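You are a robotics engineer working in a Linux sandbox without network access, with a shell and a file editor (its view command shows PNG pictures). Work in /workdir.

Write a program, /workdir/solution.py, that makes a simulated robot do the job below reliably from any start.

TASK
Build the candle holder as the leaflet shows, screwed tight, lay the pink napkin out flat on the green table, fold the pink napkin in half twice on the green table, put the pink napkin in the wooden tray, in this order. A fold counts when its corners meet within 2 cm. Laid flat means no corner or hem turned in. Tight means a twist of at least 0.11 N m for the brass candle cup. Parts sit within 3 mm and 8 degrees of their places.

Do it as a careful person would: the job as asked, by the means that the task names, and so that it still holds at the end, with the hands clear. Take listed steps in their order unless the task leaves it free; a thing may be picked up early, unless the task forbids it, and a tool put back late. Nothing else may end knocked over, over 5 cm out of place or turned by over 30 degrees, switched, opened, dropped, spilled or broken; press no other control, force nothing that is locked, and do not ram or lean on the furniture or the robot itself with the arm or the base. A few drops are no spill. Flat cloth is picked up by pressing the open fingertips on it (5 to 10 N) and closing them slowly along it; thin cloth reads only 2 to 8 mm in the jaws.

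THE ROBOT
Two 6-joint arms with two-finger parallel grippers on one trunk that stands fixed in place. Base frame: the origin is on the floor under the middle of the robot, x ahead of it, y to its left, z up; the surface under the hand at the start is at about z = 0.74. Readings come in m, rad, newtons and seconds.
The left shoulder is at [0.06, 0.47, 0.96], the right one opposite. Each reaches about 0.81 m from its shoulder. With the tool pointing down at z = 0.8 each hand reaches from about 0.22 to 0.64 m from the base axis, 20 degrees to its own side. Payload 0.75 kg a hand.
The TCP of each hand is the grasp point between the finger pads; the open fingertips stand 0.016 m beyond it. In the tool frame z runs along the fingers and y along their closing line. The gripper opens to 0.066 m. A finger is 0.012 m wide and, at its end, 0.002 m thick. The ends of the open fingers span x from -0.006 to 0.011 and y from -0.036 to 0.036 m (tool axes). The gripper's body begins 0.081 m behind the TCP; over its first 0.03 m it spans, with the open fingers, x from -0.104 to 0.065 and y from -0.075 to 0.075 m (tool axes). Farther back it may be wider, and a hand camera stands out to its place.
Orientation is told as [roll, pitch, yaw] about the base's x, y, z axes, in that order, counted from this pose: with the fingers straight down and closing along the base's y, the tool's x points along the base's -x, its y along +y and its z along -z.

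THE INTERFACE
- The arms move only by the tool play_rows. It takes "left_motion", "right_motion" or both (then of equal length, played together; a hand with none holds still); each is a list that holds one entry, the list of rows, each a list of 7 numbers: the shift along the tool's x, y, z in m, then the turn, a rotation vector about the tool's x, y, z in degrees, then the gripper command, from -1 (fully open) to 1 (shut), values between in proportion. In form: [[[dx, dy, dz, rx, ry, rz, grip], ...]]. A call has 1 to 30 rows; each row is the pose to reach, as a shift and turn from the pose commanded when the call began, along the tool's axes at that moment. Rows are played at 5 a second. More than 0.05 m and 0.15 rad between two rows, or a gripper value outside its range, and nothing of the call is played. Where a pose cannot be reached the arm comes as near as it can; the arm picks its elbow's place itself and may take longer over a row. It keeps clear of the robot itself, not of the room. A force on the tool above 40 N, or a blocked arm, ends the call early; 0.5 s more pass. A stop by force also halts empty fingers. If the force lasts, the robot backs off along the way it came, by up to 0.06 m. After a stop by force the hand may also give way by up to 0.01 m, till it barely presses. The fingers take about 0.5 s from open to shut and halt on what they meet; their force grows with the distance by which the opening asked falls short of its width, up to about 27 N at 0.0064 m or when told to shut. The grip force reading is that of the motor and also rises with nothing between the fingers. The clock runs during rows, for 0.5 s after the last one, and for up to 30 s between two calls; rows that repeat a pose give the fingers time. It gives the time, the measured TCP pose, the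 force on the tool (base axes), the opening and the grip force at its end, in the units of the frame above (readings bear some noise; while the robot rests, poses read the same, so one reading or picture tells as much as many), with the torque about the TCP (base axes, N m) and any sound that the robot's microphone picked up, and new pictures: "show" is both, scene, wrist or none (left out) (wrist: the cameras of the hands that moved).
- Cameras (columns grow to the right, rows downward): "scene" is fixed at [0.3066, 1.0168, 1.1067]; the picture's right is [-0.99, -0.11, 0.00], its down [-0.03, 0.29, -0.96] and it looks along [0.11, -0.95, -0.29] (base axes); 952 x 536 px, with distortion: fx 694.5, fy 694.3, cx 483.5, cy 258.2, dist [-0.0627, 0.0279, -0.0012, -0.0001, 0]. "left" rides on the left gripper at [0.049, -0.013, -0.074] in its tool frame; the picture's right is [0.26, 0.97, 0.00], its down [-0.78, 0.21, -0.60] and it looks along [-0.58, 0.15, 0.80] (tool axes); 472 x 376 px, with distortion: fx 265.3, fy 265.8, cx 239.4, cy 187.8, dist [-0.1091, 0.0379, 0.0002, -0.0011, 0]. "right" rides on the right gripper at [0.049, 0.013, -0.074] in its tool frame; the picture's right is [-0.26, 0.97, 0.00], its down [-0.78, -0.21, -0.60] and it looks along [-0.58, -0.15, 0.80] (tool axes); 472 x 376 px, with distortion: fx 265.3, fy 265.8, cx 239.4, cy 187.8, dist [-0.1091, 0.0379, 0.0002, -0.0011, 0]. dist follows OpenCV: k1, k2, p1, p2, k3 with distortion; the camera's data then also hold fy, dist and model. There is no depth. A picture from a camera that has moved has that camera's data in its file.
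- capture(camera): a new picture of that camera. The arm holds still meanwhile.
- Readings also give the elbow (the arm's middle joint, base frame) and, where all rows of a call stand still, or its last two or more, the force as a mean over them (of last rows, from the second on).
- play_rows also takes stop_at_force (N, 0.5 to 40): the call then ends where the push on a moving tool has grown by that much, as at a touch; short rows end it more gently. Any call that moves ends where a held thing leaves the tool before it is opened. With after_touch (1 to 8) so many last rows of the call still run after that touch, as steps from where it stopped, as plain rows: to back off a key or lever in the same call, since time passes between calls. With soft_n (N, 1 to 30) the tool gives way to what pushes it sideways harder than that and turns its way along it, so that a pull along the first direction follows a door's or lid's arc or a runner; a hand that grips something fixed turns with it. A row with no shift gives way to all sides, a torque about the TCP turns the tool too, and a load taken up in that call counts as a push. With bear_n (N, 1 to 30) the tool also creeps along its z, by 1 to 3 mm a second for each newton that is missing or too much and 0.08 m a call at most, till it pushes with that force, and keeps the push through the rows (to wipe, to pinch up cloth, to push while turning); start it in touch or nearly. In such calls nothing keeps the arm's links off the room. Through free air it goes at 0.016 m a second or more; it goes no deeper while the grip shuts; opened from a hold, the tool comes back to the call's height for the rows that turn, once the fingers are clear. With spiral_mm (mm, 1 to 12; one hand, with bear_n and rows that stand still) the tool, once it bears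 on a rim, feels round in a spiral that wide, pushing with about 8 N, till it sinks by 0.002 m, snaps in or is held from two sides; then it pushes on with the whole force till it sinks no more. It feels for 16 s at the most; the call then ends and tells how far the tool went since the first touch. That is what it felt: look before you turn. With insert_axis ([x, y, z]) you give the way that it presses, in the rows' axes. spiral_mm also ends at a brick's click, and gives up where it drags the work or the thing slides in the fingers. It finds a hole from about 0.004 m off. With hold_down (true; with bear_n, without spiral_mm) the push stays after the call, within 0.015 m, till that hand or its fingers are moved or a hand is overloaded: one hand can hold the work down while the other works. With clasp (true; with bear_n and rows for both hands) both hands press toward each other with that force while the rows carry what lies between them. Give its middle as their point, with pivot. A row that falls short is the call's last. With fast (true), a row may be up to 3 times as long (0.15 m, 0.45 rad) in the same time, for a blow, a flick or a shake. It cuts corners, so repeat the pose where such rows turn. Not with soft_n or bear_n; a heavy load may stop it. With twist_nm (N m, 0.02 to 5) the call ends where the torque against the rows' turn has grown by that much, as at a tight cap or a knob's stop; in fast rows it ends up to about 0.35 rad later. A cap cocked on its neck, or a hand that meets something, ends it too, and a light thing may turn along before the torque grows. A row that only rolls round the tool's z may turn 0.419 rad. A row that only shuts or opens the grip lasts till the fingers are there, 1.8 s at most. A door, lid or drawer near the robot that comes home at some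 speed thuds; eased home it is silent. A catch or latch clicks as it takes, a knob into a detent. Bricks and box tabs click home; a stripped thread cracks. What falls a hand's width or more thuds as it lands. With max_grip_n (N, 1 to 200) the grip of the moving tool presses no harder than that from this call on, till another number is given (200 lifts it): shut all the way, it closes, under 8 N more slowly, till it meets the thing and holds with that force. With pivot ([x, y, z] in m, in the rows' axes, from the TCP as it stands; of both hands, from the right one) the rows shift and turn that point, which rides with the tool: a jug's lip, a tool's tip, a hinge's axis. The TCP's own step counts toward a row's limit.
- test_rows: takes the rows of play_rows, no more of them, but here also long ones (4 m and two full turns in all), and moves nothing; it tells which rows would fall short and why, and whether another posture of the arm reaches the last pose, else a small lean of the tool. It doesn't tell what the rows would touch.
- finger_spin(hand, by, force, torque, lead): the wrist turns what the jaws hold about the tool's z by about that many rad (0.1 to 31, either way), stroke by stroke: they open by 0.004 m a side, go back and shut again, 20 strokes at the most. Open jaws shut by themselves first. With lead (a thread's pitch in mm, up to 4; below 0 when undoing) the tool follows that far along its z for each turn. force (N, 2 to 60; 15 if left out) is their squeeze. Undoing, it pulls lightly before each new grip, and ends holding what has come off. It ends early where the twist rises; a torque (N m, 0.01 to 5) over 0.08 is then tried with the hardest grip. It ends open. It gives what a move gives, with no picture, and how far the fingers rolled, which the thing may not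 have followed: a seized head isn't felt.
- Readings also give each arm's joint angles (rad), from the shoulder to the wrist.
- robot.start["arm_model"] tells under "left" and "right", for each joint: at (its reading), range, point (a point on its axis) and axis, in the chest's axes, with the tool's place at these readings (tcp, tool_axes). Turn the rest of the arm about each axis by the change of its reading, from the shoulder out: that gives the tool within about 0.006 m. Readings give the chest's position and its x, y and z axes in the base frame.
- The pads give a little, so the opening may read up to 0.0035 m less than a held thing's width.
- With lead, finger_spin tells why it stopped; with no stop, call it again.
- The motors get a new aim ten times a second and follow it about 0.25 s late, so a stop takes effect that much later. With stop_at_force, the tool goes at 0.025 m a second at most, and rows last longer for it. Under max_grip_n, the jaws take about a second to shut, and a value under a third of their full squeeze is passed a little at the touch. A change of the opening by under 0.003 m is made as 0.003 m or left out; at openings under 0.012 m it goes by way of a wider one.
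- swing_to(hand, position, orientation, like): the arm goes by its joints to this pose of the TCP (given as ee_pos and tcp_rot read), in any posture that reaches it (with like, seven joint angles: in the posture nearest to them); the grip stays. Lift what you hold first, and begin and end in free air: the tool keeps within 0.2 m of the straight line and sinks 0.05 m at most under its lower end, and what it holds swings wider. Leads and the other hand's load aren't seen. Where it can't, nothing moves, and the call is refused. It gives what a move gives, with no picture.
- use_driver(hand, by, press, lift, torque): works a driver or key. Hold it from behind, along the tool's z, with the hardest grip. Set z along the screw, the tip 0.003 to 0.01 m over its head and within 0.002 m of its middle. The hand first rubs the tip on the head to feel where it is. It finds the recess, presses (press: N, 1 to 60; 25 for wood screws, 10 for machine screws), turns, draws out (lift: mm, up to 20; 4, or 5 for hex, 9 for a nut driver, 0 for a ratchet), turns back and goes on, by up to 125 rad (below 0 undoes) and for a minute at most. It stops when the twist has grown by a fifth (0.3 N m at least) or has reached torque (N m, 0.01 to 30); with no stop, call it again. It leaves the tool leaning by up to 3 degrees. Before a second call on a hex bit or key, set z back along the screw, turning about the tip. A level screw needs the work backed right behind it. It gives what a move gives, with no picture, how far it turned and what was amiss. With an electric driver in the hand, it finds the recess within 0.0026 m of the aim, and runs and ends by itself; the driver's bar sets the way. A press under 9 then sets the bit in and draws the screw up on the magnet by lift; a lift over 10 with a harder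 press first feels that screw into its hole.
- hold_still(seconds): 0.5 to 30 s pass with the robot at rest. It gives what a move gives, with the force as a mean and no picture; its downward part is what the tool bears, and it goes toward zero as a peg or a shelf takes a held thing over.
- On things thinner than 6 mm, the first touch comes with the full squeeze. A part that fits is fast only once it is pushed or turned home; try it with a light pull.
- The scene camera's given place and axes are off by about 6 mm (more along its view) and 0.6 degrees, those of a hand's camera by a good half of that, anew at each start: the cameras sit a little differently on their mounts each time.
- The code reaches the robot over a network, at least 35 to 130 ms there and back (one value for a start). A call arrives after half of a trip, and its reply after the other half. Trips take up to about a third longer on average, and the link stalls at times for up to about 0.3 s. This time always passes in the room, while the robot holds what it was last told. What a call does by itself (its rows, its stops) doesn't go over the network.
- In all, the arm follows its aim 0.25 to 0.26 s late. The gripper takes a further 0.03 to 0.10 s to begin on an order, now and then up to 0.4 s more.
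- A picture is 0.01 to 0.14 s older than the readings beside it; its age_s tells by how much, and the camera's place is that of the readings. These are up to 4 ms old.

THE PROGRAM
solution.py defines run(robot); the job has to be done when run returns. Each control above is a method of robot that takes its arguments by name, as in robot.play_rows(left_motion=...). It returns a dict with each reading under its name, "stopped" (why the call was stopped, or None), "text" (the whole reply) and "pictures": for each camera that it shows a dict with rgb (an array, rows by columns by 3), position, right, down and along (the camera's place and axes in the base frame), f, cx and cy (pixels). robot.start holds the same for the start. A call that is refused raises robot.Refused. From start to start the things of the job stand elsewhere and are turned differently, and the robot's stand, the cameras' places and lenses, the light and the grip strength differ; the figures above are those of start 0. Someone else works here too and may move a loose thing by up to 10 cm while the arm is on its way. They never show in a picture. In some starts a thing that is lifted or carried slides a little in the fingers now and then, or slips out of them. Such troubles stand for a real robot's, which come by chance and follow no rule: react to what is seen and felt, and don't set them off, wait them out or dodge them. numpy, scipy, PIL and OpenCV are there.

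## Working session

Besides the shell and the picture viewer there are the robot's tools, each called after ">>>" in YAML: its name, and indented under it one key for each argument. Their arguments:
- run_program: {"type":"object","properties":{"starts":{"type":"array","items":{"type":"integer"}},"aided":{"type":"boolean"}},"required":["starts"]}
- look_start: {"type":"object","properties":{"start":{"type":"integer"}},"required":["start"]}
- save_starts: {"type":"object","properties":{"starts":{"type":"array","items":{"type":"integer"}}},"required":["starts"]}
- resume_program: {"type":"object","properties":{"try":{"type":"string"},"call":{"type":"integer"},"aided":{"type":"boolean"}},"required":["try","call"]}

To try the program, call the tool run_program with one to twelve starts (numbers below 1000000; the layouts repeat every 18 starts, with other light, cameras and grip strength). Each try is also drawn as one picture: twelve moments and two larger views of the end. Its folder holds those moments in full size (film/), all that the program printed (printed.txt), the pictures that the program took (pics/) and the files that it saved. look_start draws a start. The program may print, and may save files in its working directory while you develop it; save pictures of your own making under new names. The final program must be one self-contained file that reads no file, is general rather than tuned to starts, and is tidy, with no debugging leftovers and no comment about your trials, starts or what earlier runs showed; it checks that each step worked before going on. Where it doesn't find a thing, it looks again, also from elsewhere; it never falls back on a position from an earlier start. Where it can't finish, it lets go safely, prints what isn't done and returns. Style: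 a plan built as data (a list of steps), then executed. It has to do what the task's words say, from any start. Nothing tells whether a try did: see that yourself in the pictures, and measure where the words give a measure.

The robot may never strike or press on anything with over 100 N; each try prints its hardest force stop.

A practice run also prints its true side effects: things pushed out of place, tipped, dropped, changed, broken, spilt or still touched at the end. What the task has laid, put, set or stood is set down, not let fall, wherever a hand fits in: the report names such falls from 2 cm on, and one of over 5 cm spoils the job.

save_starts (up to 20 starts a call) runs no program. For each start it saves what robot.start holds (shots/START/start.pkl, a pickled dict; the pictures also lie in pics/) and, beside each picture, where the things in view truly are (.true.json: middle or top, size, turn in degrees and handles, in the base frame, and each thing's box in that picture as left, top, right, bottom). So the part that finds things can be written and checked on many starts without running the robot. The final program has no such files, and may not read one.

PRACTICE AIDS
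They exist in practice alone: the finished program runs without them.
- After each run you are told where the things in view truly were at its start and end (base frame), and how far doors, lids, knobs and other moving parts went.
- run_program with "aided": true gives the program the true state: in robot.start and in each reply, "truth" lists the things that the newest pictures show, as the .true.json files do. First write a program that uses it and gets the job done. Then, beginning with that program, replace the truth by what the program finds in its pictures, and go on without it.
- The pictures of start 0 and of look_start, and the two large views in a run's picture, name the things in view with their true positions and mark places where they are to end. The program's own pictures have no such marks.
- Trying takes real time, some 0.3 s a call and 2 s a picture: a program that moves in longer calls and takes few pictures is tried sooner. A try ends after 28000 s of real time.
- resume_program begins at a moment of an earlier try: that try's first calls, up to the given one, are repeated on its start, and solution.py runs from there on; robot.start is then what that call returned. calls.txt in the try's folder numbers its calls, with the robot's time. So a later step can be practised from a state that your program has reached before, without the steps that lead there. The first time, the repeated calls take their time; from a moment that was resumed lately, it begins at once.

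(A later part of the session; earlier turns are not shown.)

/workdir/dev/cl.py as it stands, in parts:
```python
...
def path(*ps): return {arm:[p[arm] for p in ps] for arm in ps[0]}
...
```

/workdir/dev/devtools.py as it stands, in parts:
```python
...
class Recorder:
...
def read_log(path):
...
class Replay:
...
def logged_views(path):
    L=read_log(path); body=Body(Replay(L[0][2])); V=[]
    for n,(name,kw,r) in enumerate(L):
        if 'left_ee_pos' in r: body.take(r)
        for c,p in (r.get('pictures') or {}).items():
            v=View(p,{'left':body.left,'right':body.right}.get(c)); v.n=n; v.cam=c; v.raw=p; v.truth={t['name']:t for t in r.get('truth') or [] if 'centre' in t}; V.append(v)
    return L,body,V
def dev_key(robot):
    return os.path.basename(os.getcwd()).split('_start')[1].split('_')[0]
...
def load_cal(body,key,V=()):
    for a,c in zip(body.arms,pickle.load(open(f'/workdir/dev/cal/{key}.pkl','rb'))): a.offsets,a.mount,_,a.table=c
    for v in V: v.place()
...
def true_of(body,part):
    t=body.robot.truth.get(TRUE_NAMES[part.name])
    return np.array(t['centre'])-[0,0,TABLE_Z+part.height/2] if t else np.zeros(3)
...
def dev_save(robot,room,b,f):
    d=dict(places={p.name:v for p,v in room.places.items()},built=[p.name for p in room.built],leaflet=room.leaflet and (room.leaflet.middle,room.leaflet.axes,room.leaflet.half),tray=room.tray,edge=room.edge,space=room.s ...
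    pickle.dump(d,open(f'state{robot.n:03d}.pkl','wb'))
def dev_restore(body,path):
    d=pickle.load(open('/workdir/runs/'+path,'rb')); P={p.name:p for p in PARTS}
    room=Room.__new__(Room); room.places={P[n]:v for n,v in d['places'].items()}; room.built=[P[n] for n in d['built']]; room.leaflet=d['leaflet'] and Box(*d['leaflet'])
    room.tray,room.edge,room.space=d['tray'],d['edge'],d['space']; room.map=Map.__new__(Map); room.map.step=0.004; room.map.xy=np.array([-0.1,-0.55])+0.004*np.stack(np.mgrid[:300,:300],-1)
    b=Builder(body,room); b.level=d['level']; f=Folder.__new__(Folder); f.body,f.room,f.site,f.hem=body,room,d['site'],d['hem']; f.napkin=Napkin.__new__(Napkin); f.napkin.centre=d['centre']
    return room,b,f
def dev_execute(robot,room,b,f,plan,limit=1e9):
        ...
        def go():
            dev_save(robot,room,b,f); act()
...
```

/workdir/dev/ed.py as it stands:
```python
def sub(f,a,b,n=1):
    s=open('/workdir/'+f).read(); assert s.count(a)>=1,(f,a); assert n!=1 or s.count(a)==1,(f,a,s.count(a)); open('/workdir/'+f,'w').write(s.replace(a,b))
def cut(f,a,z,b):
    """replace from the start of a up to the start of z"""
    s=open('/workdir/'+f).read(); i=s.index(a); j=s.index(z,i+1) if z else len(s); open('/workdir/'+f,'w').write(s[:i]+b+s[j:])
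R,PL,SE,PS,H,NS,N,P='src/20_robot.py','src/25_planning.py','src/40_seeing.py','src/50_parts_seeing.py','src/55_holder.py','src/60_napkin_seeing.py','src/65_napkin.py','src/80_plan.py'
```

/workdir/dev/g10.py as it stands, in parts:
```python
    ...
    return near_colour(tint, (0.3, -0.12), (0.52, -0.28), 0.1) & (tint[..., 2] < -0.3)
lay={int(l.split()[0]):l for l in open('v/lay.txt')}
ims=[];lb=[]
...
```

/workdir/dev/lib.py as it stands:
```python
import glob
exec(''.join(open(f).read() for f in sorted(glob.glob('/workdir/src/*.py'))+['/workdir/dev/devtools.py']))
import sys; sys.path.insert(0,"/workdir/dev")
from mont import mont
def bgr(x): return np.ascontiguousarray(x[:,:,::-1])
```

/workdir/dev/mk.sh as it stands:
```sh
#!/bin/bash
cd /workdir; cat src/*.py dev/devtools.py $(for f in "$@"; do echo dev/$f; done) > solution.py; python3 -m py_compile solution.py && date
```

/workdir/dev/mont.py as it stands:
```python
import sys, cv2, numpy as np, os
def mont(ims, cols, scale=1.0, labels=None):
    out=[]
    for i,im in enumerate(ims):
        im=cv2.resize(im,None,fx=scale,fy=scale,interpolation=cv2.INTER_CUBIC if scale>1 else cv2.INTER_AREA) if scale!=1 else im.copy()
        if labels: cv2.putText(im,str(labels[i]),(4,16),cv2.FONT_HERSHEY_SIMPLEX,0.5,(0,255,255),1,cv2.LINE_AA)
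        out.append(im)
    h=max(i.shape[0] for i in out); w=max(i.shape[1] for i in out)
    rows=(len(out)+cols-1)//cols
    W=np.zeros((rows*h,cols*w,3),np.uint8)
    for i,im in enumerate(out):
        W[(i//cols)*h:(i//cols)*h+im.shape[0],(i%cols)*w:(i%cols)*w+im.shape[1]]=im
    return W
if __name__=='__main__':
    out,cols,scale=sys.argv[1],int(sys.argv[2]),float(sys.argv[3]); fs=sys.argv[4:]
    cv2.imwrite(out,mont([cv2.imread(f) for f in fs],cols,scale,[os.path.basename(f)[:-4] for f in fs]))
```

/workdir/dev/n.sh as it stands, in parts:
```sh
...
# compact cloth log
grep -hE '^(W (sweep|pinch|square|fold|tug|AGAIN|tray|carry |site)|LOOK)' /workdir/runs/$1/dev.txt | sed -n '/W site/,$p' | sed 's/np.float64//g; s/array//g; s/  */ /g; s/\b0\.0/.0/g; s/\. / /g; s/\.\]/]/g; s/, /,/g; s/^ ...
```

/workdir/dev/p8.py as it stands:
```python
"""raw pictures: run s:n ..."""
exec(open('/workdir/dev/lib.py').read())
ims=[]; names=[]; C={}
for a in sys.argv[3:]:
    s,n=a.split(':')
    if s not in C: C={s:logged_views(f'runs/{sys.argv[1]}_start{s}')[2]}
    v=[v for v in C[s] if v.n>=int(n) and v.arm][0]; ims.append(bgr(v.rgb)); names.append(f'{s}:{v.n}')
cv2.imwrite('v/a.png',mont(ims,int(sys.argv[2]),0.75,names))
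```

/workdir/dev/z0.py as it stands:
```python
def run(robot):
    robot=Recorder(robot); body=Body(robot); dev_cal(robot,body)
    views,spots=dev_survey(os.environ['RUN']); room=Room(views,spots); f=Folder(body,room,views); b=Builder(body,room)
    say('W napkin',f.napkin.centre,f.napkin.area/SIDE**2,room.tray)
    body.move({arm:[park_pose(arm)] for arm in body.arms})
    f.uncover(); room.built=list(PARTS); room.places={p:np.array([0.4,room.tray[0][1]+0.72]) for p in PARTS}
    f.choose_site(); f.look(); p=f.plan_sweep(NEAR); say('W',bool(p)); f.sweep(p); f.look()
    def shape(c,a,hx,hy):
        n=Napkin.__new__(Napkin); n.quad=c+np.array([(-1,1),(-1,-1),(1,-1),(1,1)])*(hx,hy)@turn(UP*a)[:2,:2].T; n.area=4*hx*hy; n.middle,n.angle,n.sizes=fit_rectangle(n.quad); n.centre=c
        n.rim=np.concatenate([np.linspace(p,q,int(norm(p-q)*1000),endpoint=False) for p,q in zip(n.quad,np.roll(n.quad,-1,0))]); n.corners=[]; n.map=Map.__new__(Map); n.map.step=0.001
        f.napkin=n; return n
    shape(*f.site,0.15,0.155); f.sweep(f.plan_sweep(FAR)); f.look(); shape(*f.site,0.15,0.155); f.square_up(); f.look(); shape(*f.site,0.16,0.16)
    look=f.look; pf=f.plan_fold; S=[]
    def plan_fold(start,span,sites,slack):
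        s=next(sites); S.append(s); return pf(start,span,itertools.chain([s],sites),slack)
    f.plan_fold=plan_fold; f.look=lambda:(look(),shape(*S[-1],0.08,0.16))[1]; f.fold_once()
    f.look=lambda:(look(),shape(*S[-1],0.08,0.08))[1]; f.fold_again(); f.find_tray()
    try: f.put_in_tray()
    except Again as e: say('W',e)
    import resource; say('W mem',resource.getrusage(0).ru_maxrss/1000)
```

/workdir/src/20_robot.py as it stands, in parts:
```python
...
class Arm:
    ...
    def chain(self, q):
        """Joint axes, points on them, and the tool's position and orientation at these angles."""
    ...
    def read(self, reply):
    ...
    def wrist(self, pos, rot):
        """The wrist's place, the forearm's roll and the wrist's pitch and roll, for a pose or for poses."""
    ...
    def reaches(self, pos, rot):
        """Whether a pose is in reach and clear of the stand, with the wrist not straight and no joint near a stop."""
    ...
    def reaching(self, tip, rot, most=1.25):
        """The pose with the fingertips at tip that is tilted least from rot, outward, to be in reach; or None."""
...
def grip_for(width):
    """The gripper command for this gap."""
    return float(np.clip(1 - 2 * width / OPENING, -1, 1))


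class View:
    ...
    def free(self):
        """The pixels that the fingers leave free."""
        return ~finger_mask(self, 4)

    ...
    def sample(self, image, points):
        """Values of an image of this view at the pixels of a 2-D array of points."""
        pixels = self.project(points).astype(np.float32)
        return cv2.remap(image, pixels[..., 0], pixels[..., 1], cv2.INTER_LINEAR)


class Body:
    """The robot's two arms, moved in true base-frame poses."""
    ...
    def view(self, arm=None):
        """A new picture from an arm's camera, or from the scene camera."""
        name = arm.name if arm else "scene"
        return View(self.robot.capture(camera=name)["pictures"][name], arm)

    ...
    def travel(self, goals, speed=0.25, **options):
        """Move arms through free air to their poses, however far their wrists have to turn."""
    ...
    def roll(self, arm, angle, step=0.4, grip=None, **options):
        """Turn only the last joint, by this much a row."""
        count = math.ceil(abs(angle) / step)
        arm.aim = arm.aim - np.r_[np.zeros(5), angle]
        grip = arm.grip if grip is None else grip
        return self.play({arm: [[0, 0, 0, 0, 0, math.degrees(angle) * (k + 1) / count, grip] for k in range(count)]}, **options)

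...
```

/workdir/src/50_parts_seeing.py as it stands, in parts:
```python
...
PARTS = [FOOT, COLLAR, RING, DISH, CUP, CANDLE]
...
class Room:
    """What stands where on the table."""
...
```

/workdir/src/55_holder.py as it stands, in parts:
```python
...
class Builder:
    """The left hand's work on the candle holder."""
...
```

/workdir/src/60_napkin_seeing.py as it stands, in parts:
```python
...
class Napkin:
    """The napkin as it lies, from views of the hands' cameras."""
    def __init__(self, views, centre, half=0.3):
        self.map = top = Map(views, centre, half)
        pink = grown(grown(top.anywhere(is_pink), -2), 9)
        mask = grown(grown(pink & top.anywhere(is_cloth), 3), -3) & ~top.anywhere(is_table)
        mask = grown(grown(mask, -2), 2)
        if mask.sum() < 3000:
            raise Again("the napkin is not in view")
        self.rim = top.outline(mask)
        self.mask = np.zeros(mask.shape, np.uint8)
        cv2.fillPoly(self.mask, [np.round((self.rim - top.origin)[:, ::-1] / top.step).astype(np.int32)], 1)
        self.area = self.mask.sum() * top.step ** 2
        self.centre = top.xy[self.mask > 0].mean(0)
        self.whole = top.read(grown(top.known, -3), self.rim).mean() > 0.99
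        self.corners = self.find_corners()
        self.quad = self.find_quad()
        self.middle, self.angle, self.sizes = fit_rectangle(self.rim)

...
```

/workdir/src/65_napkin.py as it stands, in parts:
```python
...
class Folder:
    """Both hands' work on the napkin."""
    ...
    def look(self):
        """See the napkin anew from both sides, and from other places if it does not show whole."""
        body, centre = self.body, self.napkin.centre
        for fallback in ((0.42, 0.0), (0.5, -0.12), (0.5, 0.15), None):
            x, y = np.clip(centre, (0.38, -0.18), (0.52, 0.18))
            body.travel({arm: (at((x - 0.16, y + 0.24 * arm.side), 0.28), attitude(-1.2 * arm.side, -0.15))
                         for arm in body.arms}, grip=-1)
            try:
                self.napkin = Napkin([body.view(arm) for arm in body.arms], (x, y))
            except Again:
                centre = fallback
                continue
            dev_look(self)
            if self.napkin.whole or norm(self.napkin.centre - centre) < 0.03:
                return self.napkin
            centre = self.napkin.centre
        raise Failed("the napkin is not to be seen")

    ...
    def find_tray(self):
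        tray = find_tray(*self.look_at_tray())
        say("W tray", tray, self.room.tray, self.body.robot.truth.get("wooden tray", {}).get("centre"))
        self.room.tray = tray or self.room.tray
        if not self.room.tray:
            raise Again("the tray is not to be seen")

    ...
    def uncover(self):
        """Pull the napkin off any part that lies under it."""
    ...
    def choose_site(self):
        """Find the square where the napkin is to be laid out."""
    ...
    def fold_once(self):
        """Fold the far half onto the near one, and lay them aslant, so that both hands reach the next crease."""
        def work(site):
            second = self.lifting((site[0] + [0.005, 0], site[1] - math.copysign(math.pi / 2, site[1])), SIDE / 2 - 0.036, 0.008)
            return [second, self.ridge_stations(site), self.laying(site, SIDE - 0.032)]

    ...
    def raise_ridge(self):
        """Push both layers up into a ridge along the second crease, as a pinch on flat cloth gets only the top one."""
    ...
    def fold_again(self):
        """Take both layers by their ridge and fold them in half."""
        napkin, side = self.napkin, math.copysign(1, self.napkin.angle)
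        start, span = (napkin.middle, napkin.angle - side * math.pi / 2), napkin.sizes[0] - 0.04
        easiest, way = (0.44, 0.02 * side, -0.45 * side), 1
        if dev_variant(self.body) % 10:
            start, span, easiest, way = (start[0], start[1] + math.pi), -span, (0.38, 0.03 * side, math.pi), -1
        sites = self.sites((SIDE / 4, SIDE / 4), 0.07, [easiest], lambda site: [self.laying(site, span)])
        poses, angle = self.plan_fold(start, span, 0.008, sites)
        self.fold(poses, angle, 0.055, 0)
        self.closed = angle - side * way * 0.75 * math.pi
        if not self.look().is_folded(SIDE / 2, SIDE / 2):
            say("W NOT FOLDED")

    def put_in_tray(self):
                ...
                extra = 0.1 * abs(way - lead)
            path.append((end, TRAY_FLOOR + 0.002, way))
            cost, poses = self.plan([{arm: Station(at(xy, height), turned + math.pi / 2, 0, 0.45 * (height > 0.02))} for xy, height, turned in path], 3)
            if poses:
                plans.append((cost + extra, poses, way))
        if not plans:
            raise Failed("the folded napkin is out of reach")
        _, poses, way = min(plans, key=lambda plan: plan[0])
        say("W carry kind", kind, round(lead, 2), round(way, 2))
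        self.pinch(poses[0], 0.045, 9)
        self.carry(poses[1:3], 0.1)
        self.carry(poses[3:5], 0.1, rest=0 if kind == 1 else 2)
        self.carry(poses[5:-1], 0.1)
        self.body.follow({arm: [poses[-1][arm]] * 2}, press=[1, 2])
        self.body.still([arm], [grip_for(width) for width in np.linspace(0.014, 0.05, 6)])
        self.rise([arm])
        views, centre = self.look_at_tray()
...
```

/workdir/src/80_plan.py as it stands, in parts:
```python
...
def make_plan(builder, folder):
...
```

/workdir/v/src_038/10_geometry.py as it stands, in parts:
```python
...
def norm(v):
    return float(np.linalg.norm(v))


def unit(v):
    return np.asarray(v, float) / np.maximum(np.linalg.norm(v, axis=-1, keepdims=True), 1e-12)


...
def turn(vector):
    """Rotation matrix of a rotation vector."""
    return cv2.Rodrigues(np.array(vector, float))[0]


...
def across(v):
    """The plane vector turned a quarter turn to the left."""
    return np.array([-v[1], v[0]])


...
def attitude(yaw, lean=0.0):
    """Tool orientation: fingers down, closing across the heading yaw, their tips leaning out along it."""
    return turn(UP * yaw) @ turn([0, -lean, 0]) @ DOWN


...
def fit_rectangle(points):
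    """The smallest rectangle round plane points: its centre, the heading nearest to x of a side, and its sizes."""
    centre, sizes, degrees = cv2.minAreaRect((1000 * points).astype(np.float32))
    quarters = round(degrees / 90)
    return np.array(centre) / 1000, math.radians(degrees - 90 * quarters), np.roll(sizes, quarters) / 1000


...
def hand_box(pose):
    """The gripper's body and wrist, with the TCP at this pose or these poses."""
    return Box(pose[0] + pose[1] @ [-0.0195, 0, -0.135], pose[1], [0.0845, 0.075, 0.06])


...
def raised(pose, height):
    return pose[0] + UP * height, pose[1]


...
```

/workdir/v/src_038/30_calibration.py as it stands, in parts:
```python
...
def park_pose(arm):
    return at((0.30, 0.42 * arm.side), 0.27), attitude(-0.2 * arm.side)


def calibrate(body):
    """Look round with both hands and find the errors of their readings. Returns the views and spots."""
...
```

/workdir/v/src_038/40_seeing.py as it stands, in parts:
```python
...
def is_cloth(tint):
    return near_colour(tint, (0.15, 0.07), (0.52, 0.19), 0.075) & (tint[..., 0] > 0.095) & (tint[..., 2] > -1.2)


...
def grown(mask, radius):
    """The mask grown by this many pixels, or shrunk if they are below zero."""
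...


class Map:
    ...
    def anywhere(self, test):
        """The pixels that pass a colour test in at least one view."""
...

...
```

View /workdir/v/a.png

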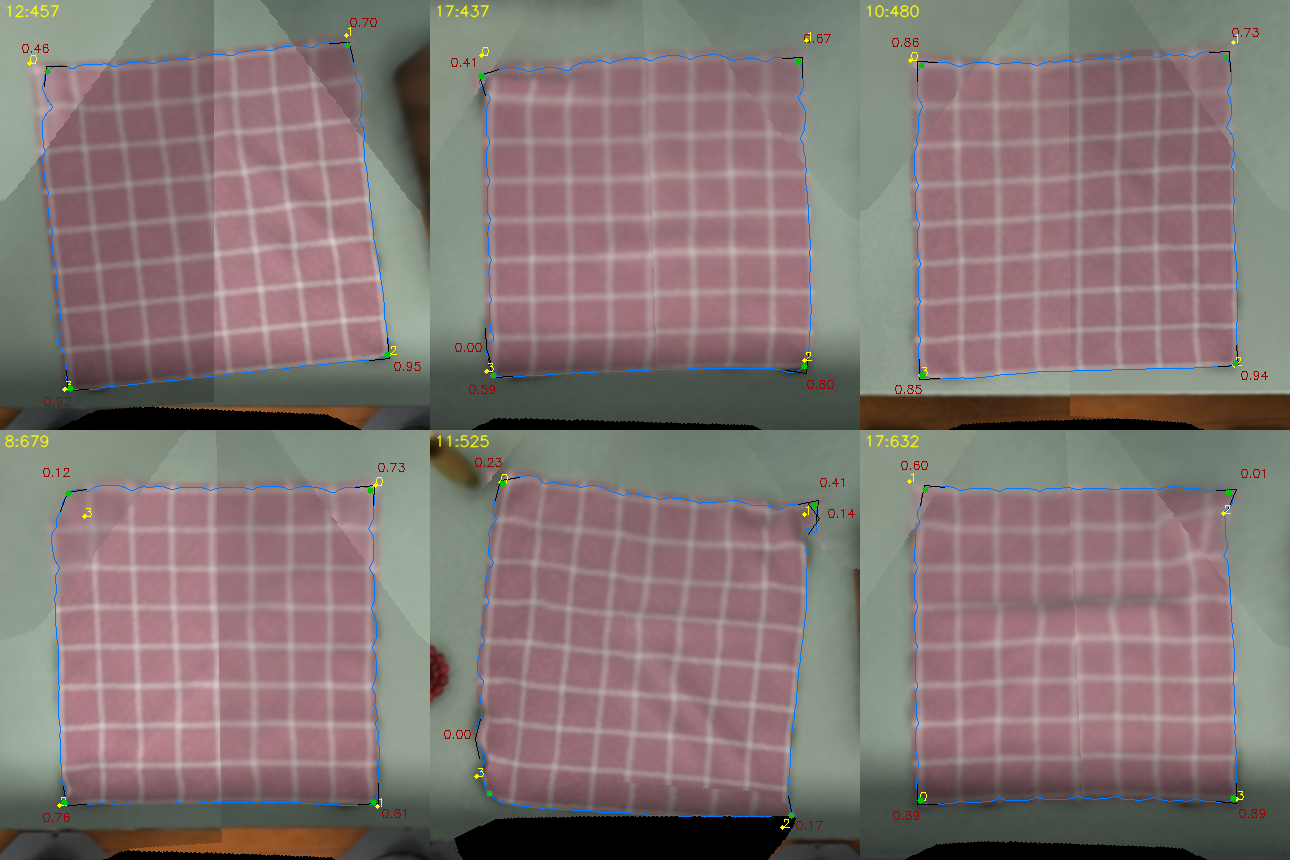

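```bash
cd /workdir; grep -n "def finger_mask" -A22 src/30_calibration.py; grep -n "def park_pose" -A6 src/*.py; python3 dev/p8.py 038 2 12:456 12:457 2>&1 | tail -3
```

```text
59:def finger_mask(view, margin=2):
60-    """The pixels that the fingers cover."""
61-    tcp, tool = view.joints[2:]
62-    mask = np.zeros(view.rgb.shape[:2], np.uint8)
63-    for side in (-1, 1):
64-        tip = (FINGER_EDGES.reshape(-1, 3) - [0, (OPENING - view.width) / 2, 0]) * [1, side, 1] - view.arm.mount[:3]
65-        local = (tcp + tip @ tool.T - view.told[0]) @ view.told[1]
66-        pixels = cv2.projectPoints(local, np.zeros(3), np.zeros(3), view.matrix, view.dist)[0][:, 0]
67-        ends = [pixels[a] + 600 * unit(pixels[a] - pixels[b]) for a, b in ((0, 1), (5, 4))]
68-        outline = np.r_[[ends[0]], pixels, [ends[1]], [ends[0] + ends[1] - pixels[2]]]
69-        cv2.fillPoly(mask, [np.round(outline).astype(np.int32)], 1)
70-    return cv2.dilate(mask, np.ones((2 * margin + 1,) * 2, np.uint8)) > 0
71-
72-
73-def find_features(view):
74-    """Rays (camera axes) and descriptors of the distinct spots in a view."""
75-    grey = cv2.resize(cv2.cvtColor(view.rgb, cv2.COLOR_RGB2GRAY), None, fx=2, fy=2, interpolation=cv2.INTER_CUBIC)
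76-    free = cv2.resize((~finger_mask(view, 8)).astype(np.uint8), None, fx=2, fy=2)
77-    spots, looks = cv2.SIFT_create(contrastThreshold=0.015).detectAndCompute(grey, free)
78-    keep = [k for k, spot in enumerate(spots) if spot.size > 3.5]
79-    if len(keep) < 10:
80-        return np.zeros((0, 3)), np.zeros((0, 128), np.float32)
81-    pixels = (np.array([spots[k].pt for k in keep]) + 0.25) / 2 - 0.5
src/30_calibration.py:220:def park_pose(arm):
src/30_calibration.py-221-    return at((0.30, 0.42 * arm.side), 0.27), attitude(-0.2 * arm.side)
src/30_calibration.py-222-
src/30_calibration.py-223-
src/30_calibration.py-224-def calibrate(body):
src/30_calibration.py-225-    """Look round with both hands and find the errors of their readings. Returns the views and spots."""
src/30_calibration.py-226-    views = []
```

View /workdir/v/a.png

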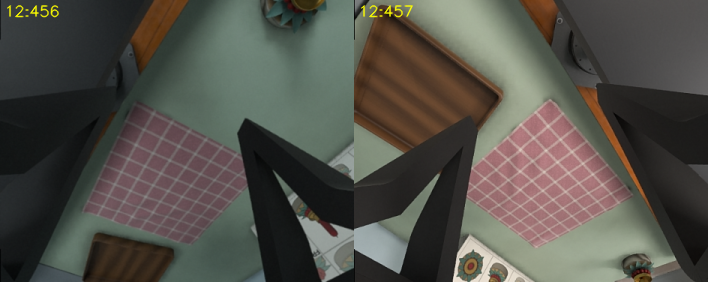

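```bash
cd /workdir; cat > dev/q5.py <<'E'
exec(open('/workdir/dev/lib.py').read())
L,b,V=logged_views('runs/038_start12'); load_cal(b,'12',V)
v=[v for v in V if v.n==456][0]; arm=b.left; tcp,tool=v.joints[2:]
cp=tool.T@(v.told[0]-tcp); cr=tool.T@v.told[1]; free=v.free.astype(np.float32)
free[:6]=free[-6:]=0; free[:,:6]=free[:,-6:]=0
def sharp(pose,pts):
    v.pos,v.rot=pose[0]+pose[1]@cp,pose[1]@cr
    s=v.sample(free,pts[None])[0]>0.99
    return s*(v.pos[2]-TABLE_Z)/np.linalg.norm(pts-v.pos,axis=1)**3
g=np.stack(np.meshgrid(np.linspace(-1,1,21),np.linspace(-1,1,21)),-1).reshape(-1,2)
rim=g[np.abs(g).max(1)>0.85]*0.185; wide=g*0.25
P=lambda xy:np.c_[xy,np.full(len(xy),TABLE_Z)]
res=[]
for dx,dy,h,yaw,lean in itertools.product((-0.16,-0.12,-0.08,-0.04,0),(0.12,0.14,0.16,0.2,0.24),(0.2,0.24,0.28,0.31),np.arange(-2.2,0.1,0.2),np.arange(-0.3,0.71,0.1)):
    pose=at((dx,dy),h),attitude(yaw,lean); m=np.diag([1,-1,1.])
    if hand_box(pose).gap(hand_box((m@pose[0],m@pose[1]@m)))<0.03: continue
    own=sharp(pose,P(rim)); s=np.maximum(own,sharp(pose,P(rim*[1,-1])))
    if s.min()<2: continue
    ok=[bool(arm.reaches(pose[0]+[x,y,0],pose[1])) for x in (0.38,0.42,0.46,0.5) for y in (-0.08,0,0.08)]
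    w=np.maximum(sharp(pose,P(wide)),sharp(pose,P(wide*[1,-1])))
    res.append((round(s.min(),2),round(own[rim[:,1]>0].min(),2),sum(ok),round((w>0).mean(),2),round((own>0).mean(),2),dx,dy,h,round(yaw,1),round(lean,1),''.join('-+'[o] for o in ok)))
for need in (12,9,7):
    print(need); [print(*r) for r in sorted([r for r in res if r[2]>=need],reverse=True)[:8]]
print([r for r in res if r[5:8]==(-0.16,0.24,0.28) and r[8]==-1.2])
E
python3 dev/q5.py
```

```text
12
3.05 3.15 12 0.87 0.55 -0.12 0.14 0.2 0.0 -0.3 ++++++++++++
3.04 3.21 12 0.83 0.77 -0.08 0.2 0.24 -2.2 -0.3 ++++++++++++
3.01 3.22 12 0.86 0.76 -0.04 0.24 0.24 -2.2 -0.2 ++++++++++++
2.88 2.99 12 0.86 0.59 -0.12 0.16 0.2 -0.2 -0.3 ++++++++++++
2.87 3.02 12 0.87 0.81 -0.08 0.2 0.28 -2.2 -0.2 ++++++++++++
2.87 3.01 12 0.92 0.77 -0.08 0.2 0.28 -2.2 -0.3 ++++++++++++
2.87 2.97 12 0.86 0.61 -0.12 0.14 0.2 -0.2 -0.2 ++++++++++++
2.85 3.02 12 0.93 0.77 -0.04 0.24 0.28 -2.2 -0.2 ++++++++++++
9
3.42 3.54 10 0.84 0.62 -0.08 0.14 0.24 -0.2 -0.3 ++++++-++-++
3.33 3.51 10 0.77 0.7 -0.04 0.2 0.24 -0.8 -0.3 ++++++-++-++
3.29 3.41 10 0.81 0.59 -0.08 0.16 0.24 -0.2 -0.3 ++++++-++-++
3.24 3.37 10 0.84 0.64 -0.08 0.16 0.24 -0.4 -0.3 ++++++-++-++
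3.16 3.25 11 0.9 0.58 -0.12 0.12 0.2 0.0 -0.3 +++++++++-++
3.11 3.26 11 0.87 0.82 -0.08 0.16 0.28 -2.0 -0.1 +++++++++-++
3.1 3.19 11 0.88 0.65 -0.12 0.12 0.2 -0.2 -0.3 +++++++++-++
3.08 3.18 9 0.86 0.61 -0.08 0.16 0.28 -0.2 -0.3 ++++++-++--+
7
3.55 3.65 8 0.84 0.64 -0.08 0.12 0.24 -0.2 -0.3 +++-++-++--+
3.42 3.54 10 0.84 0.62 -0.08 0.14 0.24 -0.2 -0.3 ++++++-++-++
3.33 3.51 10 0.77 0.7 -0.04 0.2 0.24 -0.8 -0.3 ++++++-++-++
3.29 3.41 10 0.81 0.59 -0.08 0.16 0.24 -0.2 -0.3 ++++++-++-++
3.29 3.37 7 0.89 0.68 -0.08 0.12 0.28 -0.2 -0.3 -++-++-++--+
3.24 3.37 10 0.84 0.64 -0.08 0.16 0.24 -0.4 -0.3 ++++++-++-++
3.19 3.28 8 0.87 0.64 -0.08 0.14 0.28 -0.2 -0.3 +++-++-++--+
3.16 3.25 11 0.9 0.58 -0.12 0.12 0.2 0.0 -0.3 +++++++++-++
[]
```

```bash
cd /workdir; sed -i 's/np.arange(-2.2,0.1,0.2),np.arange(-0.3,0.71,0.1)/np.arange(-2.2,0.1,0.2),np.arange(-0.8,0.01,0.1)/; s/(-0.16,-0.12,-0.08,-0.04,0),(0.12/(-0.12,-0.08,-0.04,0,0.04),(0.12/; s/(0.2,0.24,0.28,0.31)/(0.17,0.2,0.24,0.28)/' dev/q5.py; sed -i 's/for r in res if r\[2\]>=need\]/for r in res if r[2]>=need and r[3]>0.9]/' dev/q5.py; python3 dev/q5.py
```

```text
12
2.87 3.01 12 0.92 0.77 -0.08 0.2 0.28 -2.2 -0.3 ++++++++++++
2.85 3.02 12 0.93 0.77 -0.04 0.24 0.28 -2.2 -0.2 ++++++++++++
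2.84 3.02 12 0.92 0.78 -0.04 0.24 0.28 -2.2 -0.1 ++++++++++++
9
3.14 3.22 10 0.93 0.62 -0.12 0.12 0.24 0.0 -0.4 ++++++-++-++
3.04 3.13 11 0.91 0.6 -0.12 0.14 0.24 0.0 -0.4 +++++++++-++
3.03 3.11 11 0.93 0.61 -0.12 0.12 0.24 0.0 -0.3 +++++++++-++
3.0 3.09 10 0.93 0.64 -0.12 0.14 0.24 -0.2 -0.4 ++++++-++-++
2.98 3.06 10 0.92 0.66 -0.12 0.12 0.24 -0.2 -0.3 ++++++-++-++
2.95 3.02 9 0.97 0.64 -0.12 0.12 0.28 0.0 -0.4 ++++++-++--+
2.89 2.98 11 0.91 0.64 -0.12 0.14 0.24 -0.2 -0.3 +++++++++-++
2.87 3.01 12 0.92 0.77 -0.08 0.2 0.28 -2.2 -0.3 ++++++++++++
7
3.44 3.52 7 0.93 0.62 -0.08 0.12 0.28 0.0 -0.4 +++-++--+--+
3.33 3.43 8 0.91 0.59 -0.08 0.14 0.28 0.0 -0.4 +++-++-++--+
3.14 3.22 10 0.93 0.62 -0.12 0.12 0.24 0.0 -0.4 ++++++-++-++
3.05 3.12 8 0.91 0.65 -0.12 0.12 0.28 0.0 -0.5 +++-++-++--+
3.04 3.13 11 0.91 0.6 -0.12 0.14 0.24 0.0 -0.4 +++++++++-++
3.03 3.11 11 0.93 0.61 -0.12 0.12 0.24 0.0 -0.3 +++++++++-++
3.0 3.09 10 0.93 0.64 -0.12 0.14 0.24 -0.2 -0.4 ++++++-++-++
2.98 3.06 10 0.92 0.66 -0.12 0.12 0.24 -0.2 -0.3 ++++++-++-++
[]
```

```bash
cd /workdir; cat > v/e1.py <<'E'
exec(open('/workdir/dev/ed.py').read())
sub(N,'''            x, y = np.clip(centre, (0.38, -0.18), (0.52, 0.18))
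            body.travel({arm: (at((x - 0.16, y + 0.24 * arm.side), 0.28), attitude(-1.2 * arm.side, -0.15))
''','''            x, y = np.clip(centre, (0.39, -0.13), (0.5, 0.13))
            body.travel({arm: (at((x - 0.08, y + 0.2 * arm.side), 0.28), attitude(-2.2 * arm.side, -0.3))
''')
sub(NS,'''mask = grown(grown(pink & top.anywhere(is_cloth), 3), -3) & ~top.anywhere(is_table)''','''mask = grown(grown(pink & is_cloth(top.tint), 3), -3)''')
E
python3 v/e1.py
cat > dev/q6.py <<'E'
exec(open('/workdir/dev/lib.py').read())
L,b,V=logged_views('runs/038_start12'); arm=b.left
for x in (0.39,0.45,0.5):
    print([(int(arm.reaches(*p)),arm.wrist(*p)[3:].round(1).tolist()) for y in (-0.13,0,0.13) for p in [(at((x-0.08,y+0.2),0.28),attitude(-2.2,-0.3))]])
E
python3 dev/q6.py
cat > dev/z2.py <<'E'
def dev_clear(body,room,b):
    arm=body.left; ty=room.tray[0][1]+0.335 if room.tray else 0
    def true_places():
        body.view()
        for p in PARTS: room.places[p]=true_of(body,p)[:2]
    true_places()
    for _ in range(6):
        near=[p for p in PARTS if room.places[p][1]-p.radius<0.285]
        if not near: break
        p=max(near,key=lambda p:room.places[p][1]); x,y=room.places[p]
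        rot=attitude(-math.pi/2); g=grip_for(min(1.3*p.radius,0.06))
        a=arm.reaching(at((x,y-p.radius-0.02),0.004),rot); z=arm.reaching(at((x,0.30+0.3*p.radius),0.004),rot)
        body.travel({arm:raised(a,0.11)},grip=g); body.go(arm,a); body.go(arm,z,speed=0.1); body.go(arm,raised(z,0.11))
        true_places()
    say('W cleared',{p.name:room.places[p].round(2).tolist() for p in PARTS})
    body.travel({arm:park_pose(arm)})
def dev_setup(robot,clear=True):
    robot=Recorder(robot); body=Body(robot); key=dev_key(robot); f0=f'/workdir/dev/cal/room{key}.pkl'
    if os.path.exists(f0):
        load_cal(body,key); room,b,f=dev_restore(body,f'../dev/cal/room{key}.pkl')
        if robot.start['t']<0.5: body.travel({arm:park_pose(arm) for arm in body.arms})
    else:
        views,spots,share,unsure=calibrate(body)
        pickle.dump([(a.offsets,a.mount,0,a.table) for a in body.arms],open(f'/workdir/dev/cal/{key}.pkl','wb'))
        room=Room(views,spots); b=Builder(body,room); f=Folder(body,room,views); del views
        body.travel({arm:park_pose(arm) for arm in body.arms})
        if not room.tray: f.find_tray()
        dev_save(robot,room,b,f); open(f0,'wb').write(open(f'state{robot.n:03d}.pkl','rb').read())
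    if clear and robot.start['t']<0.5: dev_clear(body,room,b)
    return robot,body,room,b,f
E
cat > dev/z3.py <<'E'
VARIANTS=dict(zip([4,22,40,58,11,29,47,65,15,33,51,69],[0,11,21,32,1,10,22,31,2,1,0,31]))
def run(robot):
    robot,body,room,b,f=dev_setup(robot)
    plan=make_plan(b,f)[9:]
    dev_execute(robot,room,b,f,plan,1300)
E
cat > dev/g12.py <<'E'
"""offline planning over all layouts"""
import sys,re,time; sys.path.insert(0,'/workdir/dev')
exec(open('/workdir/dev/lib.py').read())
LEAF={1:((0.688,0.459),(0.709,0.021)),2:((0.655,0.47),(0.685,0.038)),4:((0.635,0.443),(0.699,0.024)),6:((0.522,0.27),(0.638,-0.137)),8:((0.687,0.378),(0.691,-0.069)),12:((0.6755,0.525),(0.67,0.095)),0:((0.666,0.397),(0.627,-0.034)),3:((0.694,0.409),(0.691,-0.015)),10:((0.758,0.416),(0.788,-0.023)),16:((0.723,0.348),(0.727,-0.083)),17:((0.614,0.456),(0.612,0.025)),11:((0.638,0.396),(0.686,-0.032)),7:((0.63,0.42),(0.71,0.0)),13:((0.69,0.52),(0.66,0.11)),14:((0.685,0.48),(0.685,0.06))}
L=read_log('runs/006_start1'); body=Body(Replay(L[0][2]))
class N: pass
def fake(k):
    l=open('v/lay.txt').read().split('\n')[k]; front,ty,tx,tyy,ta=[float(x) for x in re.findall(r'-?\d+\.\d+',l)[:5]]
    r=Room.__new__(Room); r.tray=(np.array([tx-0.005,tyy]),math.radians(ta+90)); r.built=list(PARTS); r.places={p:np.array([max(0.36,front+0.09),ty+0.38]) for p in PARTS}
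    a,b=map(np.array,LEAF.get(k,((front+0.41,ty+0.42),(front+0.41,ty)))); s=np.r_[unit(a-b),0]; n=np.r_[-across(s),0]; up=n*0.5+UP*0.866
    r.leaflet=Box(at((a+b)/2)+up*0.15,np.stack([s,up,np.cross(s,up)],1),(0.215,0.17,0.005))
    r.edge=np.array([[front-0.008,ty-0.5],[0.95,ty-0.5],[0.95,ty+0.5],[front-0.008,ty+0.5]],np.float32)[:,None]
    f=Folder.__new__(Folder); f.body=body; f.room=r; return f
def shape(f,c,a,hx,hy):
    n=Napkin.__new__(Napkin); n.quad=c+np.array([(-1,1),(-1,-1),(1,-1),(1,1)])*(hx,hy)@turn(UP*a)[:2,:2].T; n.area=4*hx*hy; n.middle,n.angle,n.sizes=fit_rectangle(n.quad); n.centre=c
    n.rim=np.concatenate([np.linspace(p,q,int(norm(p-q)*1000),endpoint=False) for p,q in zip(n.quad,np.roll(n.quad,-1,0))]); n.corners=[]; n.map=N(); n.map.step=0.001
    f.napkin=n; return n
out=[]
def say(*a):
    if a[0] in('W fold','W site'): out.append(a)
    if a[0] in('W carry kind',): print('carry',a[1:],end=' ')
class Stop(Exception): pass
def sway(o): return [round(float(np.abs(np.diff(l)).sum()),1) for l in o[4]]
for k in map(int,sys.argv[1:]) if len(sys.argv)>1 else range(18):
    f=fake(k); t=time.time(); print(k,end=' ')
    try:
        f.choose_site(); c,a=f.site; print('site',c.round(2),round(a,2),end=' | ')
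        shape(f,c,a,0.16,0.16)
        f.fold=f.drag=lambda *a:None; f.look=lambda:shape(f,*out[-1][2],0.08,0.16); f.fold_once(); s1=out[-1][2]; print('f1',s1[0].round(2),round(s1[1],2),sway(out[-1]),round(time.time()-t),end=' | ')
        dev_variant=lambda b:0; f.raise_ridge()
        def stop(*a): raise Stop()
        f.pinch=stop
        for v in (0,1):
          try:
            dev_variant=lambda b:v; shape(f,*s1,0.083,0.146)
            f.look=lambda:shape(f,*out[-1][2],0.08,0.08); f.fold_again(); print('f2',out[-1][2][0].round(2),round(out[-1][2][1],2),sway(out[-1]),end=' ')
            f.put_in_tray()
          except Stop: pass
          except Failed as e: print('FAILED',str(e)[4:20],end=' ')
        print(round(time.time()-t))
    except Failed as e: print('FAILED',e,round(time.time()-t))
E
(python3 dev/g12.py 0 1 2 3 4 5 6 7 8 > v/g1.txt 2>&1 &  python3 dev/g12.py 9 10 11 12 13 14 15 16 17 > v/g2.txt 2>&1; wait); cat v/g1.txt v/g2.txt | sed 's/np.float64//g; s/  */ /g'
```

```text
[(1, [0.3, 1.8, 1.1]), (1, [0.3, 1.5, 1.2]), (1, [0.3, 1.4, 1.4])]
[(1, [0.3, 1.8, 1.2]), (1, [0.3, 1.5, 1.3]), (1, [0.3, 1.4, 1.5])]
[(0, [0.3, 2.1, 1.4]), (1, [0.3, 1.6, 1.4]), (1, [0.3, 1.4, 1.6])]
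0 site [0.41 0. ] 0.0 | f1 [ 0.4 -0.06] -0.18 [0.0, 0.0] 11 | f2 [ 0.43 -0.04] 0.45 [0.0, 0.0] carry (0, 2.81, 4.01) f2 [ 0.38 -0.03] 3.14 [0.0, 0.0] FAILED folded napkin is 25
1 site [0.46 0. ] 0.0 | f1 [0.4 0.04] 0.08 [0.0, 0.0] 8 | f2 [0.43 0.04] -0.45 [0.0, 0.0] carry (0, -2.81, -2.32) f2 [0.38 0.03] 3.14 [0.0, 0.0] carry (1, 5.5, 3.96) 21
2 site [0.41 0. ] 0.0 | f1 [0.4 0.06] 0.18 [0.0, 0.0] 12 | f2 [0.44 0.02] -0.45 [0.0, 0.0] carry (0, -2.81, -2.36) f2 [0.38 0.03] 3.14 [0.0, 0.0] carry (1, 5.5, 3.93) 26
3 site [0.46 0. ] 0.0 | f1 [ 0.4 -0.04] -0.08 [0.0, 0.0] 11 | f2 [ 0.43 -0.04] 0.45 [0.0, 0.0] carry (0, 2.81, 3.74) f2 [ 0.38 -0.03] 3.14 [0.0, 0.0] FAILED folded napkin is 24
4 site [0.41 0.06] 0.0 | f1 [0.38 0.06] 0.18 [0.0, 0.0] 11 | f2 [0.43 0.02] -0.45 [0.0, 0.0] carry (0, -2.81, -2.6) f2 [0.38 0.03] 3.14 [0.0, 0.0] carry (1, 5.5, 5.25) 23
5 site [0.45 0.02] 0.0 | f1 [0.4 0.04] 0.08 [0.0, 0.0] 10 | f2 [0.43 0.04] -0.45 [0.0, 0.0] carry (0, -2.81, -2.34) f2 [0.38 0.03] 3.14 [0.0, 0.0] carry (1, 5.5, 5.52) 21
6 site [ 0.4 -0.03] 0.2 | f1 [ 0.4 -0.06] -0.18 [0.0, 0.0] 9 | f2 [ 0.43 -0.04] 0.35 [0.0, 0.0] carry (0, 2.71, 3.91) f2 [ 0.38 -0.03] 3.14 [0.0, 0.0] FAILED folded napkin is 19
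7 site [0.45 0.03] 0.0 | f1 [0.4 0.04] 0.08 [0.0, 0.0] 9 | f2 [0.43 0.04] -0.45 [0.0, 0.0] carry (0, -2.81, -2.44) f2 [0.38 0.03] 3.14 [0.0, 0.0] carry (1, 5.5, 3.84) 19
8 site [0.41 0. ] 0.0 | f1 [ 0.4 -0.06] -0.18 [0.0, 0.0] 9 | f2 [ 0.43 -0.04] 0.45 [0.0, 0.0] carry (0, 2.81, 3.94) f2 [ 0.38 -0.03] 3.14 [0.0, 0.0] FAILED folded napkin is 20
9 site [0.45 0. ] 0.0 | f1 [ 0.4 -0.06] -0.08 [0.0, 0.0] 11 | f2 [ 0.43 -0.04] 0.45 [0.0, 0.0] carry (0, 2.81, 3.96) f2 [ 0.38 -0.05] 3.14 [0.0, 0.0] FAILED folded napkin is 23
10 site [0.5 0. ] 0.0 | f1 [ 0.43 -0.04] -0.08 [0.0, 0.0] 8 | f2 [ 0.45 -0.04] 0.45 [0.2, 0.2] carry (0, 2.81, 3.72) f2 [ 0.42 -0.06] 3.14 [0.1, 0.1] FAILED folded napkin is 19
11 site [0.41 0. ] 0.0 | f1 [0.4 0.06] 0.18 [0.0, 0.0] 9 | f2 [0.44 0.02] -0.45 [0.0, 0.0] carry (0, -2.81, -2.29) f2 [0.38 0.03] 3.14 [0.0, 0.0] carry (1, 5.5, 4.0) 21
12 site [0.42 0.08] 0.1 | f1 [0.38 0.08] 0.18 [0.0, 0.0] 11 | f2 [0.43 0.04] -0.35 [0.0, 0.0] carry (0, -2.71, -2.11) f2 [0.38 0.03] 3.14 [0.0, 0.0] carry (1, 5.5, 4.17) 23
13 site [0.41 0.1 ] 0.0 | f1 [0.4 0.11] 0.08 [0.0, 0.0] 11 | f2 [0.43 0.05] -0.45 [0.0, 0.1] carry (0, -2.81, -2.48) f2 [0.38 0.03] 3.14 [0.0, 0.1] carry (1, 5.5, 5.38) 22
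14 site [0.46 0.05] 0.0 | f1 [0.4 0.04] 0.08 [0.0, 0.0] 12 | f2 [0.43 0.04] -0.45 [0.0, 0.0] carry (0, -2.81, -2.29) f2 [0.38 0.05] 3.14 [0.0, 0.0] FAILED folded napkin is 22
15 site [0.46 0.03] 0.0 | f1 [0.4 0.04] 0.08 [0.0, 0.0] 9 | f2 [0.43 0.04] -0.45 [0.0, 0.0] carry (0, -2.81, -2.32) f2 [0.38 0.03] 3.14 [0.0, 0.0] carry (1, 5.5, 5.53) 20
16 site [0.46 0. ] 0.0 | f1 [ 0.4 -0.04] -0.08 [0.0, 0.0] 9 | f2 [ 0.43 -0.04] 0.45 [0.0, 0.0] carry (0, 2.81, 3.86) f2 [ 0.38 -0.03] 3.14 [0.0, 0.0] FAILED folded napkin is 19
17 site [0.4 0. ] 0.0 | f1 [0.4 0.06] 0.18 [0.0, 0.0] 9 | f2 [0.44 0.02] -0.45 [0.0, 0.0] carry (0, -2.81, -2.32) f2 [0.38 0.03] 3.14 [0.0, 0.0] carry (1, 5.5, 3.96) 19
```

```bash
cd /workdir; cat > v/e1.py <<'E'
exec(open('/workdir/dev/ed.py').read())
sub(N,"(0.39, -0.13), (0.5, 0.13))","(0.39, -0.13), (0.48, 0.13))")
sub(N,"math.copysign(1, self.napkin.angle)","math.copysign(1, self.napkin.middle[1])")
sub(N,"site[1] - math.copysign(math.pi / 2, site[1]))","site[1] - math.copysign(math.pi / 2, site[0][1]))")
sub('dev/z0.py','''    def plan_fold(start,span,sites,slack):
        s=next(sites); S.append(s); return pf(start,span,itertools.chain([s],sites),slack)
''','''    def plan_fold(start,span,height,sites):
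        s=next(sites); S.append(s); return pf(start,span,height,[s])
''')
sub('dev/z0.py','''    f.look=lambda:(look(),shape(*S[-1],0.08,0.08))[1]; f.fold_again()''','''    f.raise_ridge(); f.look=lambda:(look(),shape(*S[-1],0.08,0.08))[1]; f.fold_again()''')
sub('dev/z0.py',"    f.uncover();","    VARIANTS[int(dev_key(robot))]=int(os.environ.get('VAR',0)); dev_clear(body,room,b); f.uncover();")
E
python3 v/e1.py; dev/mk.sh z2.py z0.py; (RUN=038_start11 VAR=1 python3 dev/fake.py 038_start11 2,3,5,6,8,9,17,19,21,22 | grep -E '!!!|Error|^W|File' | cut -c1-200 | grep -v 'W slid\|W carried') 2>&1 | tail -50
```

```text
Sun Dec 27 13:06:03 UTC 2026
W napkin [0.3818 0.0338] 0.315009765625 (array([ 0.4201, -0.3525]), 0.06667051515780359)
W cleared {'birch foot': [0.44, 0.36], 'leaf collar': [0.3, 0.37], 'berry ring': [0.38, 0.21], 'drip dish': [0.56, 0.25], 'candle cup': [0.57, 0.15], 'candle': [0.3, 0.46]}
W site (array([0.412, 0.   ]), 0.0)
W sweep -1 271 0.6 [0.299  0.1006] [ 0.3085 -0.0212]
W True
W pinch [0, -1] [0.002, 0.002] [0.002, 0.002]
W sweep 1 308 0 [0.552 0.13 ] [ 0.552 -0.118]
W pinch [0, -1] [0.002, 0.002] [0.002, 0.002]
W square 1 0.2 (array([0.412, 0.   ]), 0.0)
W down [array([-0.,  0., -1.]), array([-2., -1., -2.])] [array([ 1., -0., -0.]), array([ 0., -0., -1.])]
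W fold (array([0.412, 0.   ]), 0.0) (array([0.395, 0.06 ]), 0.28) 0.288 [[0.1, 0.1, 0.1, 0.1, 0.1, 0.1, 0.1], [-0.1, -0.1, -0.1, -0.1, -0.1, -0.1, -0.1]]
W pinch [0, -1] [0.002, 0.002] [0.002, 0.002]
W ridge 0.066 6 0.015 [0.395 0.06 ] 0.28
W down [array([-2.,  2., -2.]), array([-2., -3., -2.])] [array([ 1., -0., -0.]), array([ 0., -0., -1.])]
W fold (array([0.395, 0.06 ]), 1.8507962901158654) (array([0.38, 0.03]), 3.141592653589793) -0.12 [[0.1, 0.1, 0.1, 0.1, 0.1, 0.1, 0.1], [-0.5, -0.5, -0.5, -0.5, -0.5, -0.5, -0.5]]
W pinch [0, -1] [0.002, 0.002] [0.002, 0.002]
W tray (array([ 0.4135, -0.3315]), 0.0) (array([ 0.4201, -0.3525]), 0.06667051515780359) [0.422, -0.355, 0.754]
W carry kind 1 5.5 3.93
W pinch [-1] [0.002] [0.002]
W the napkin is not in view
W mem 799.716
```

```bash
cd /workdir; rm -f dev/cal/room*.pkl; dev/mk.sh z2.py z3.py
```

```text
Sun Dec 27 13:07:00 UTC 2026
```

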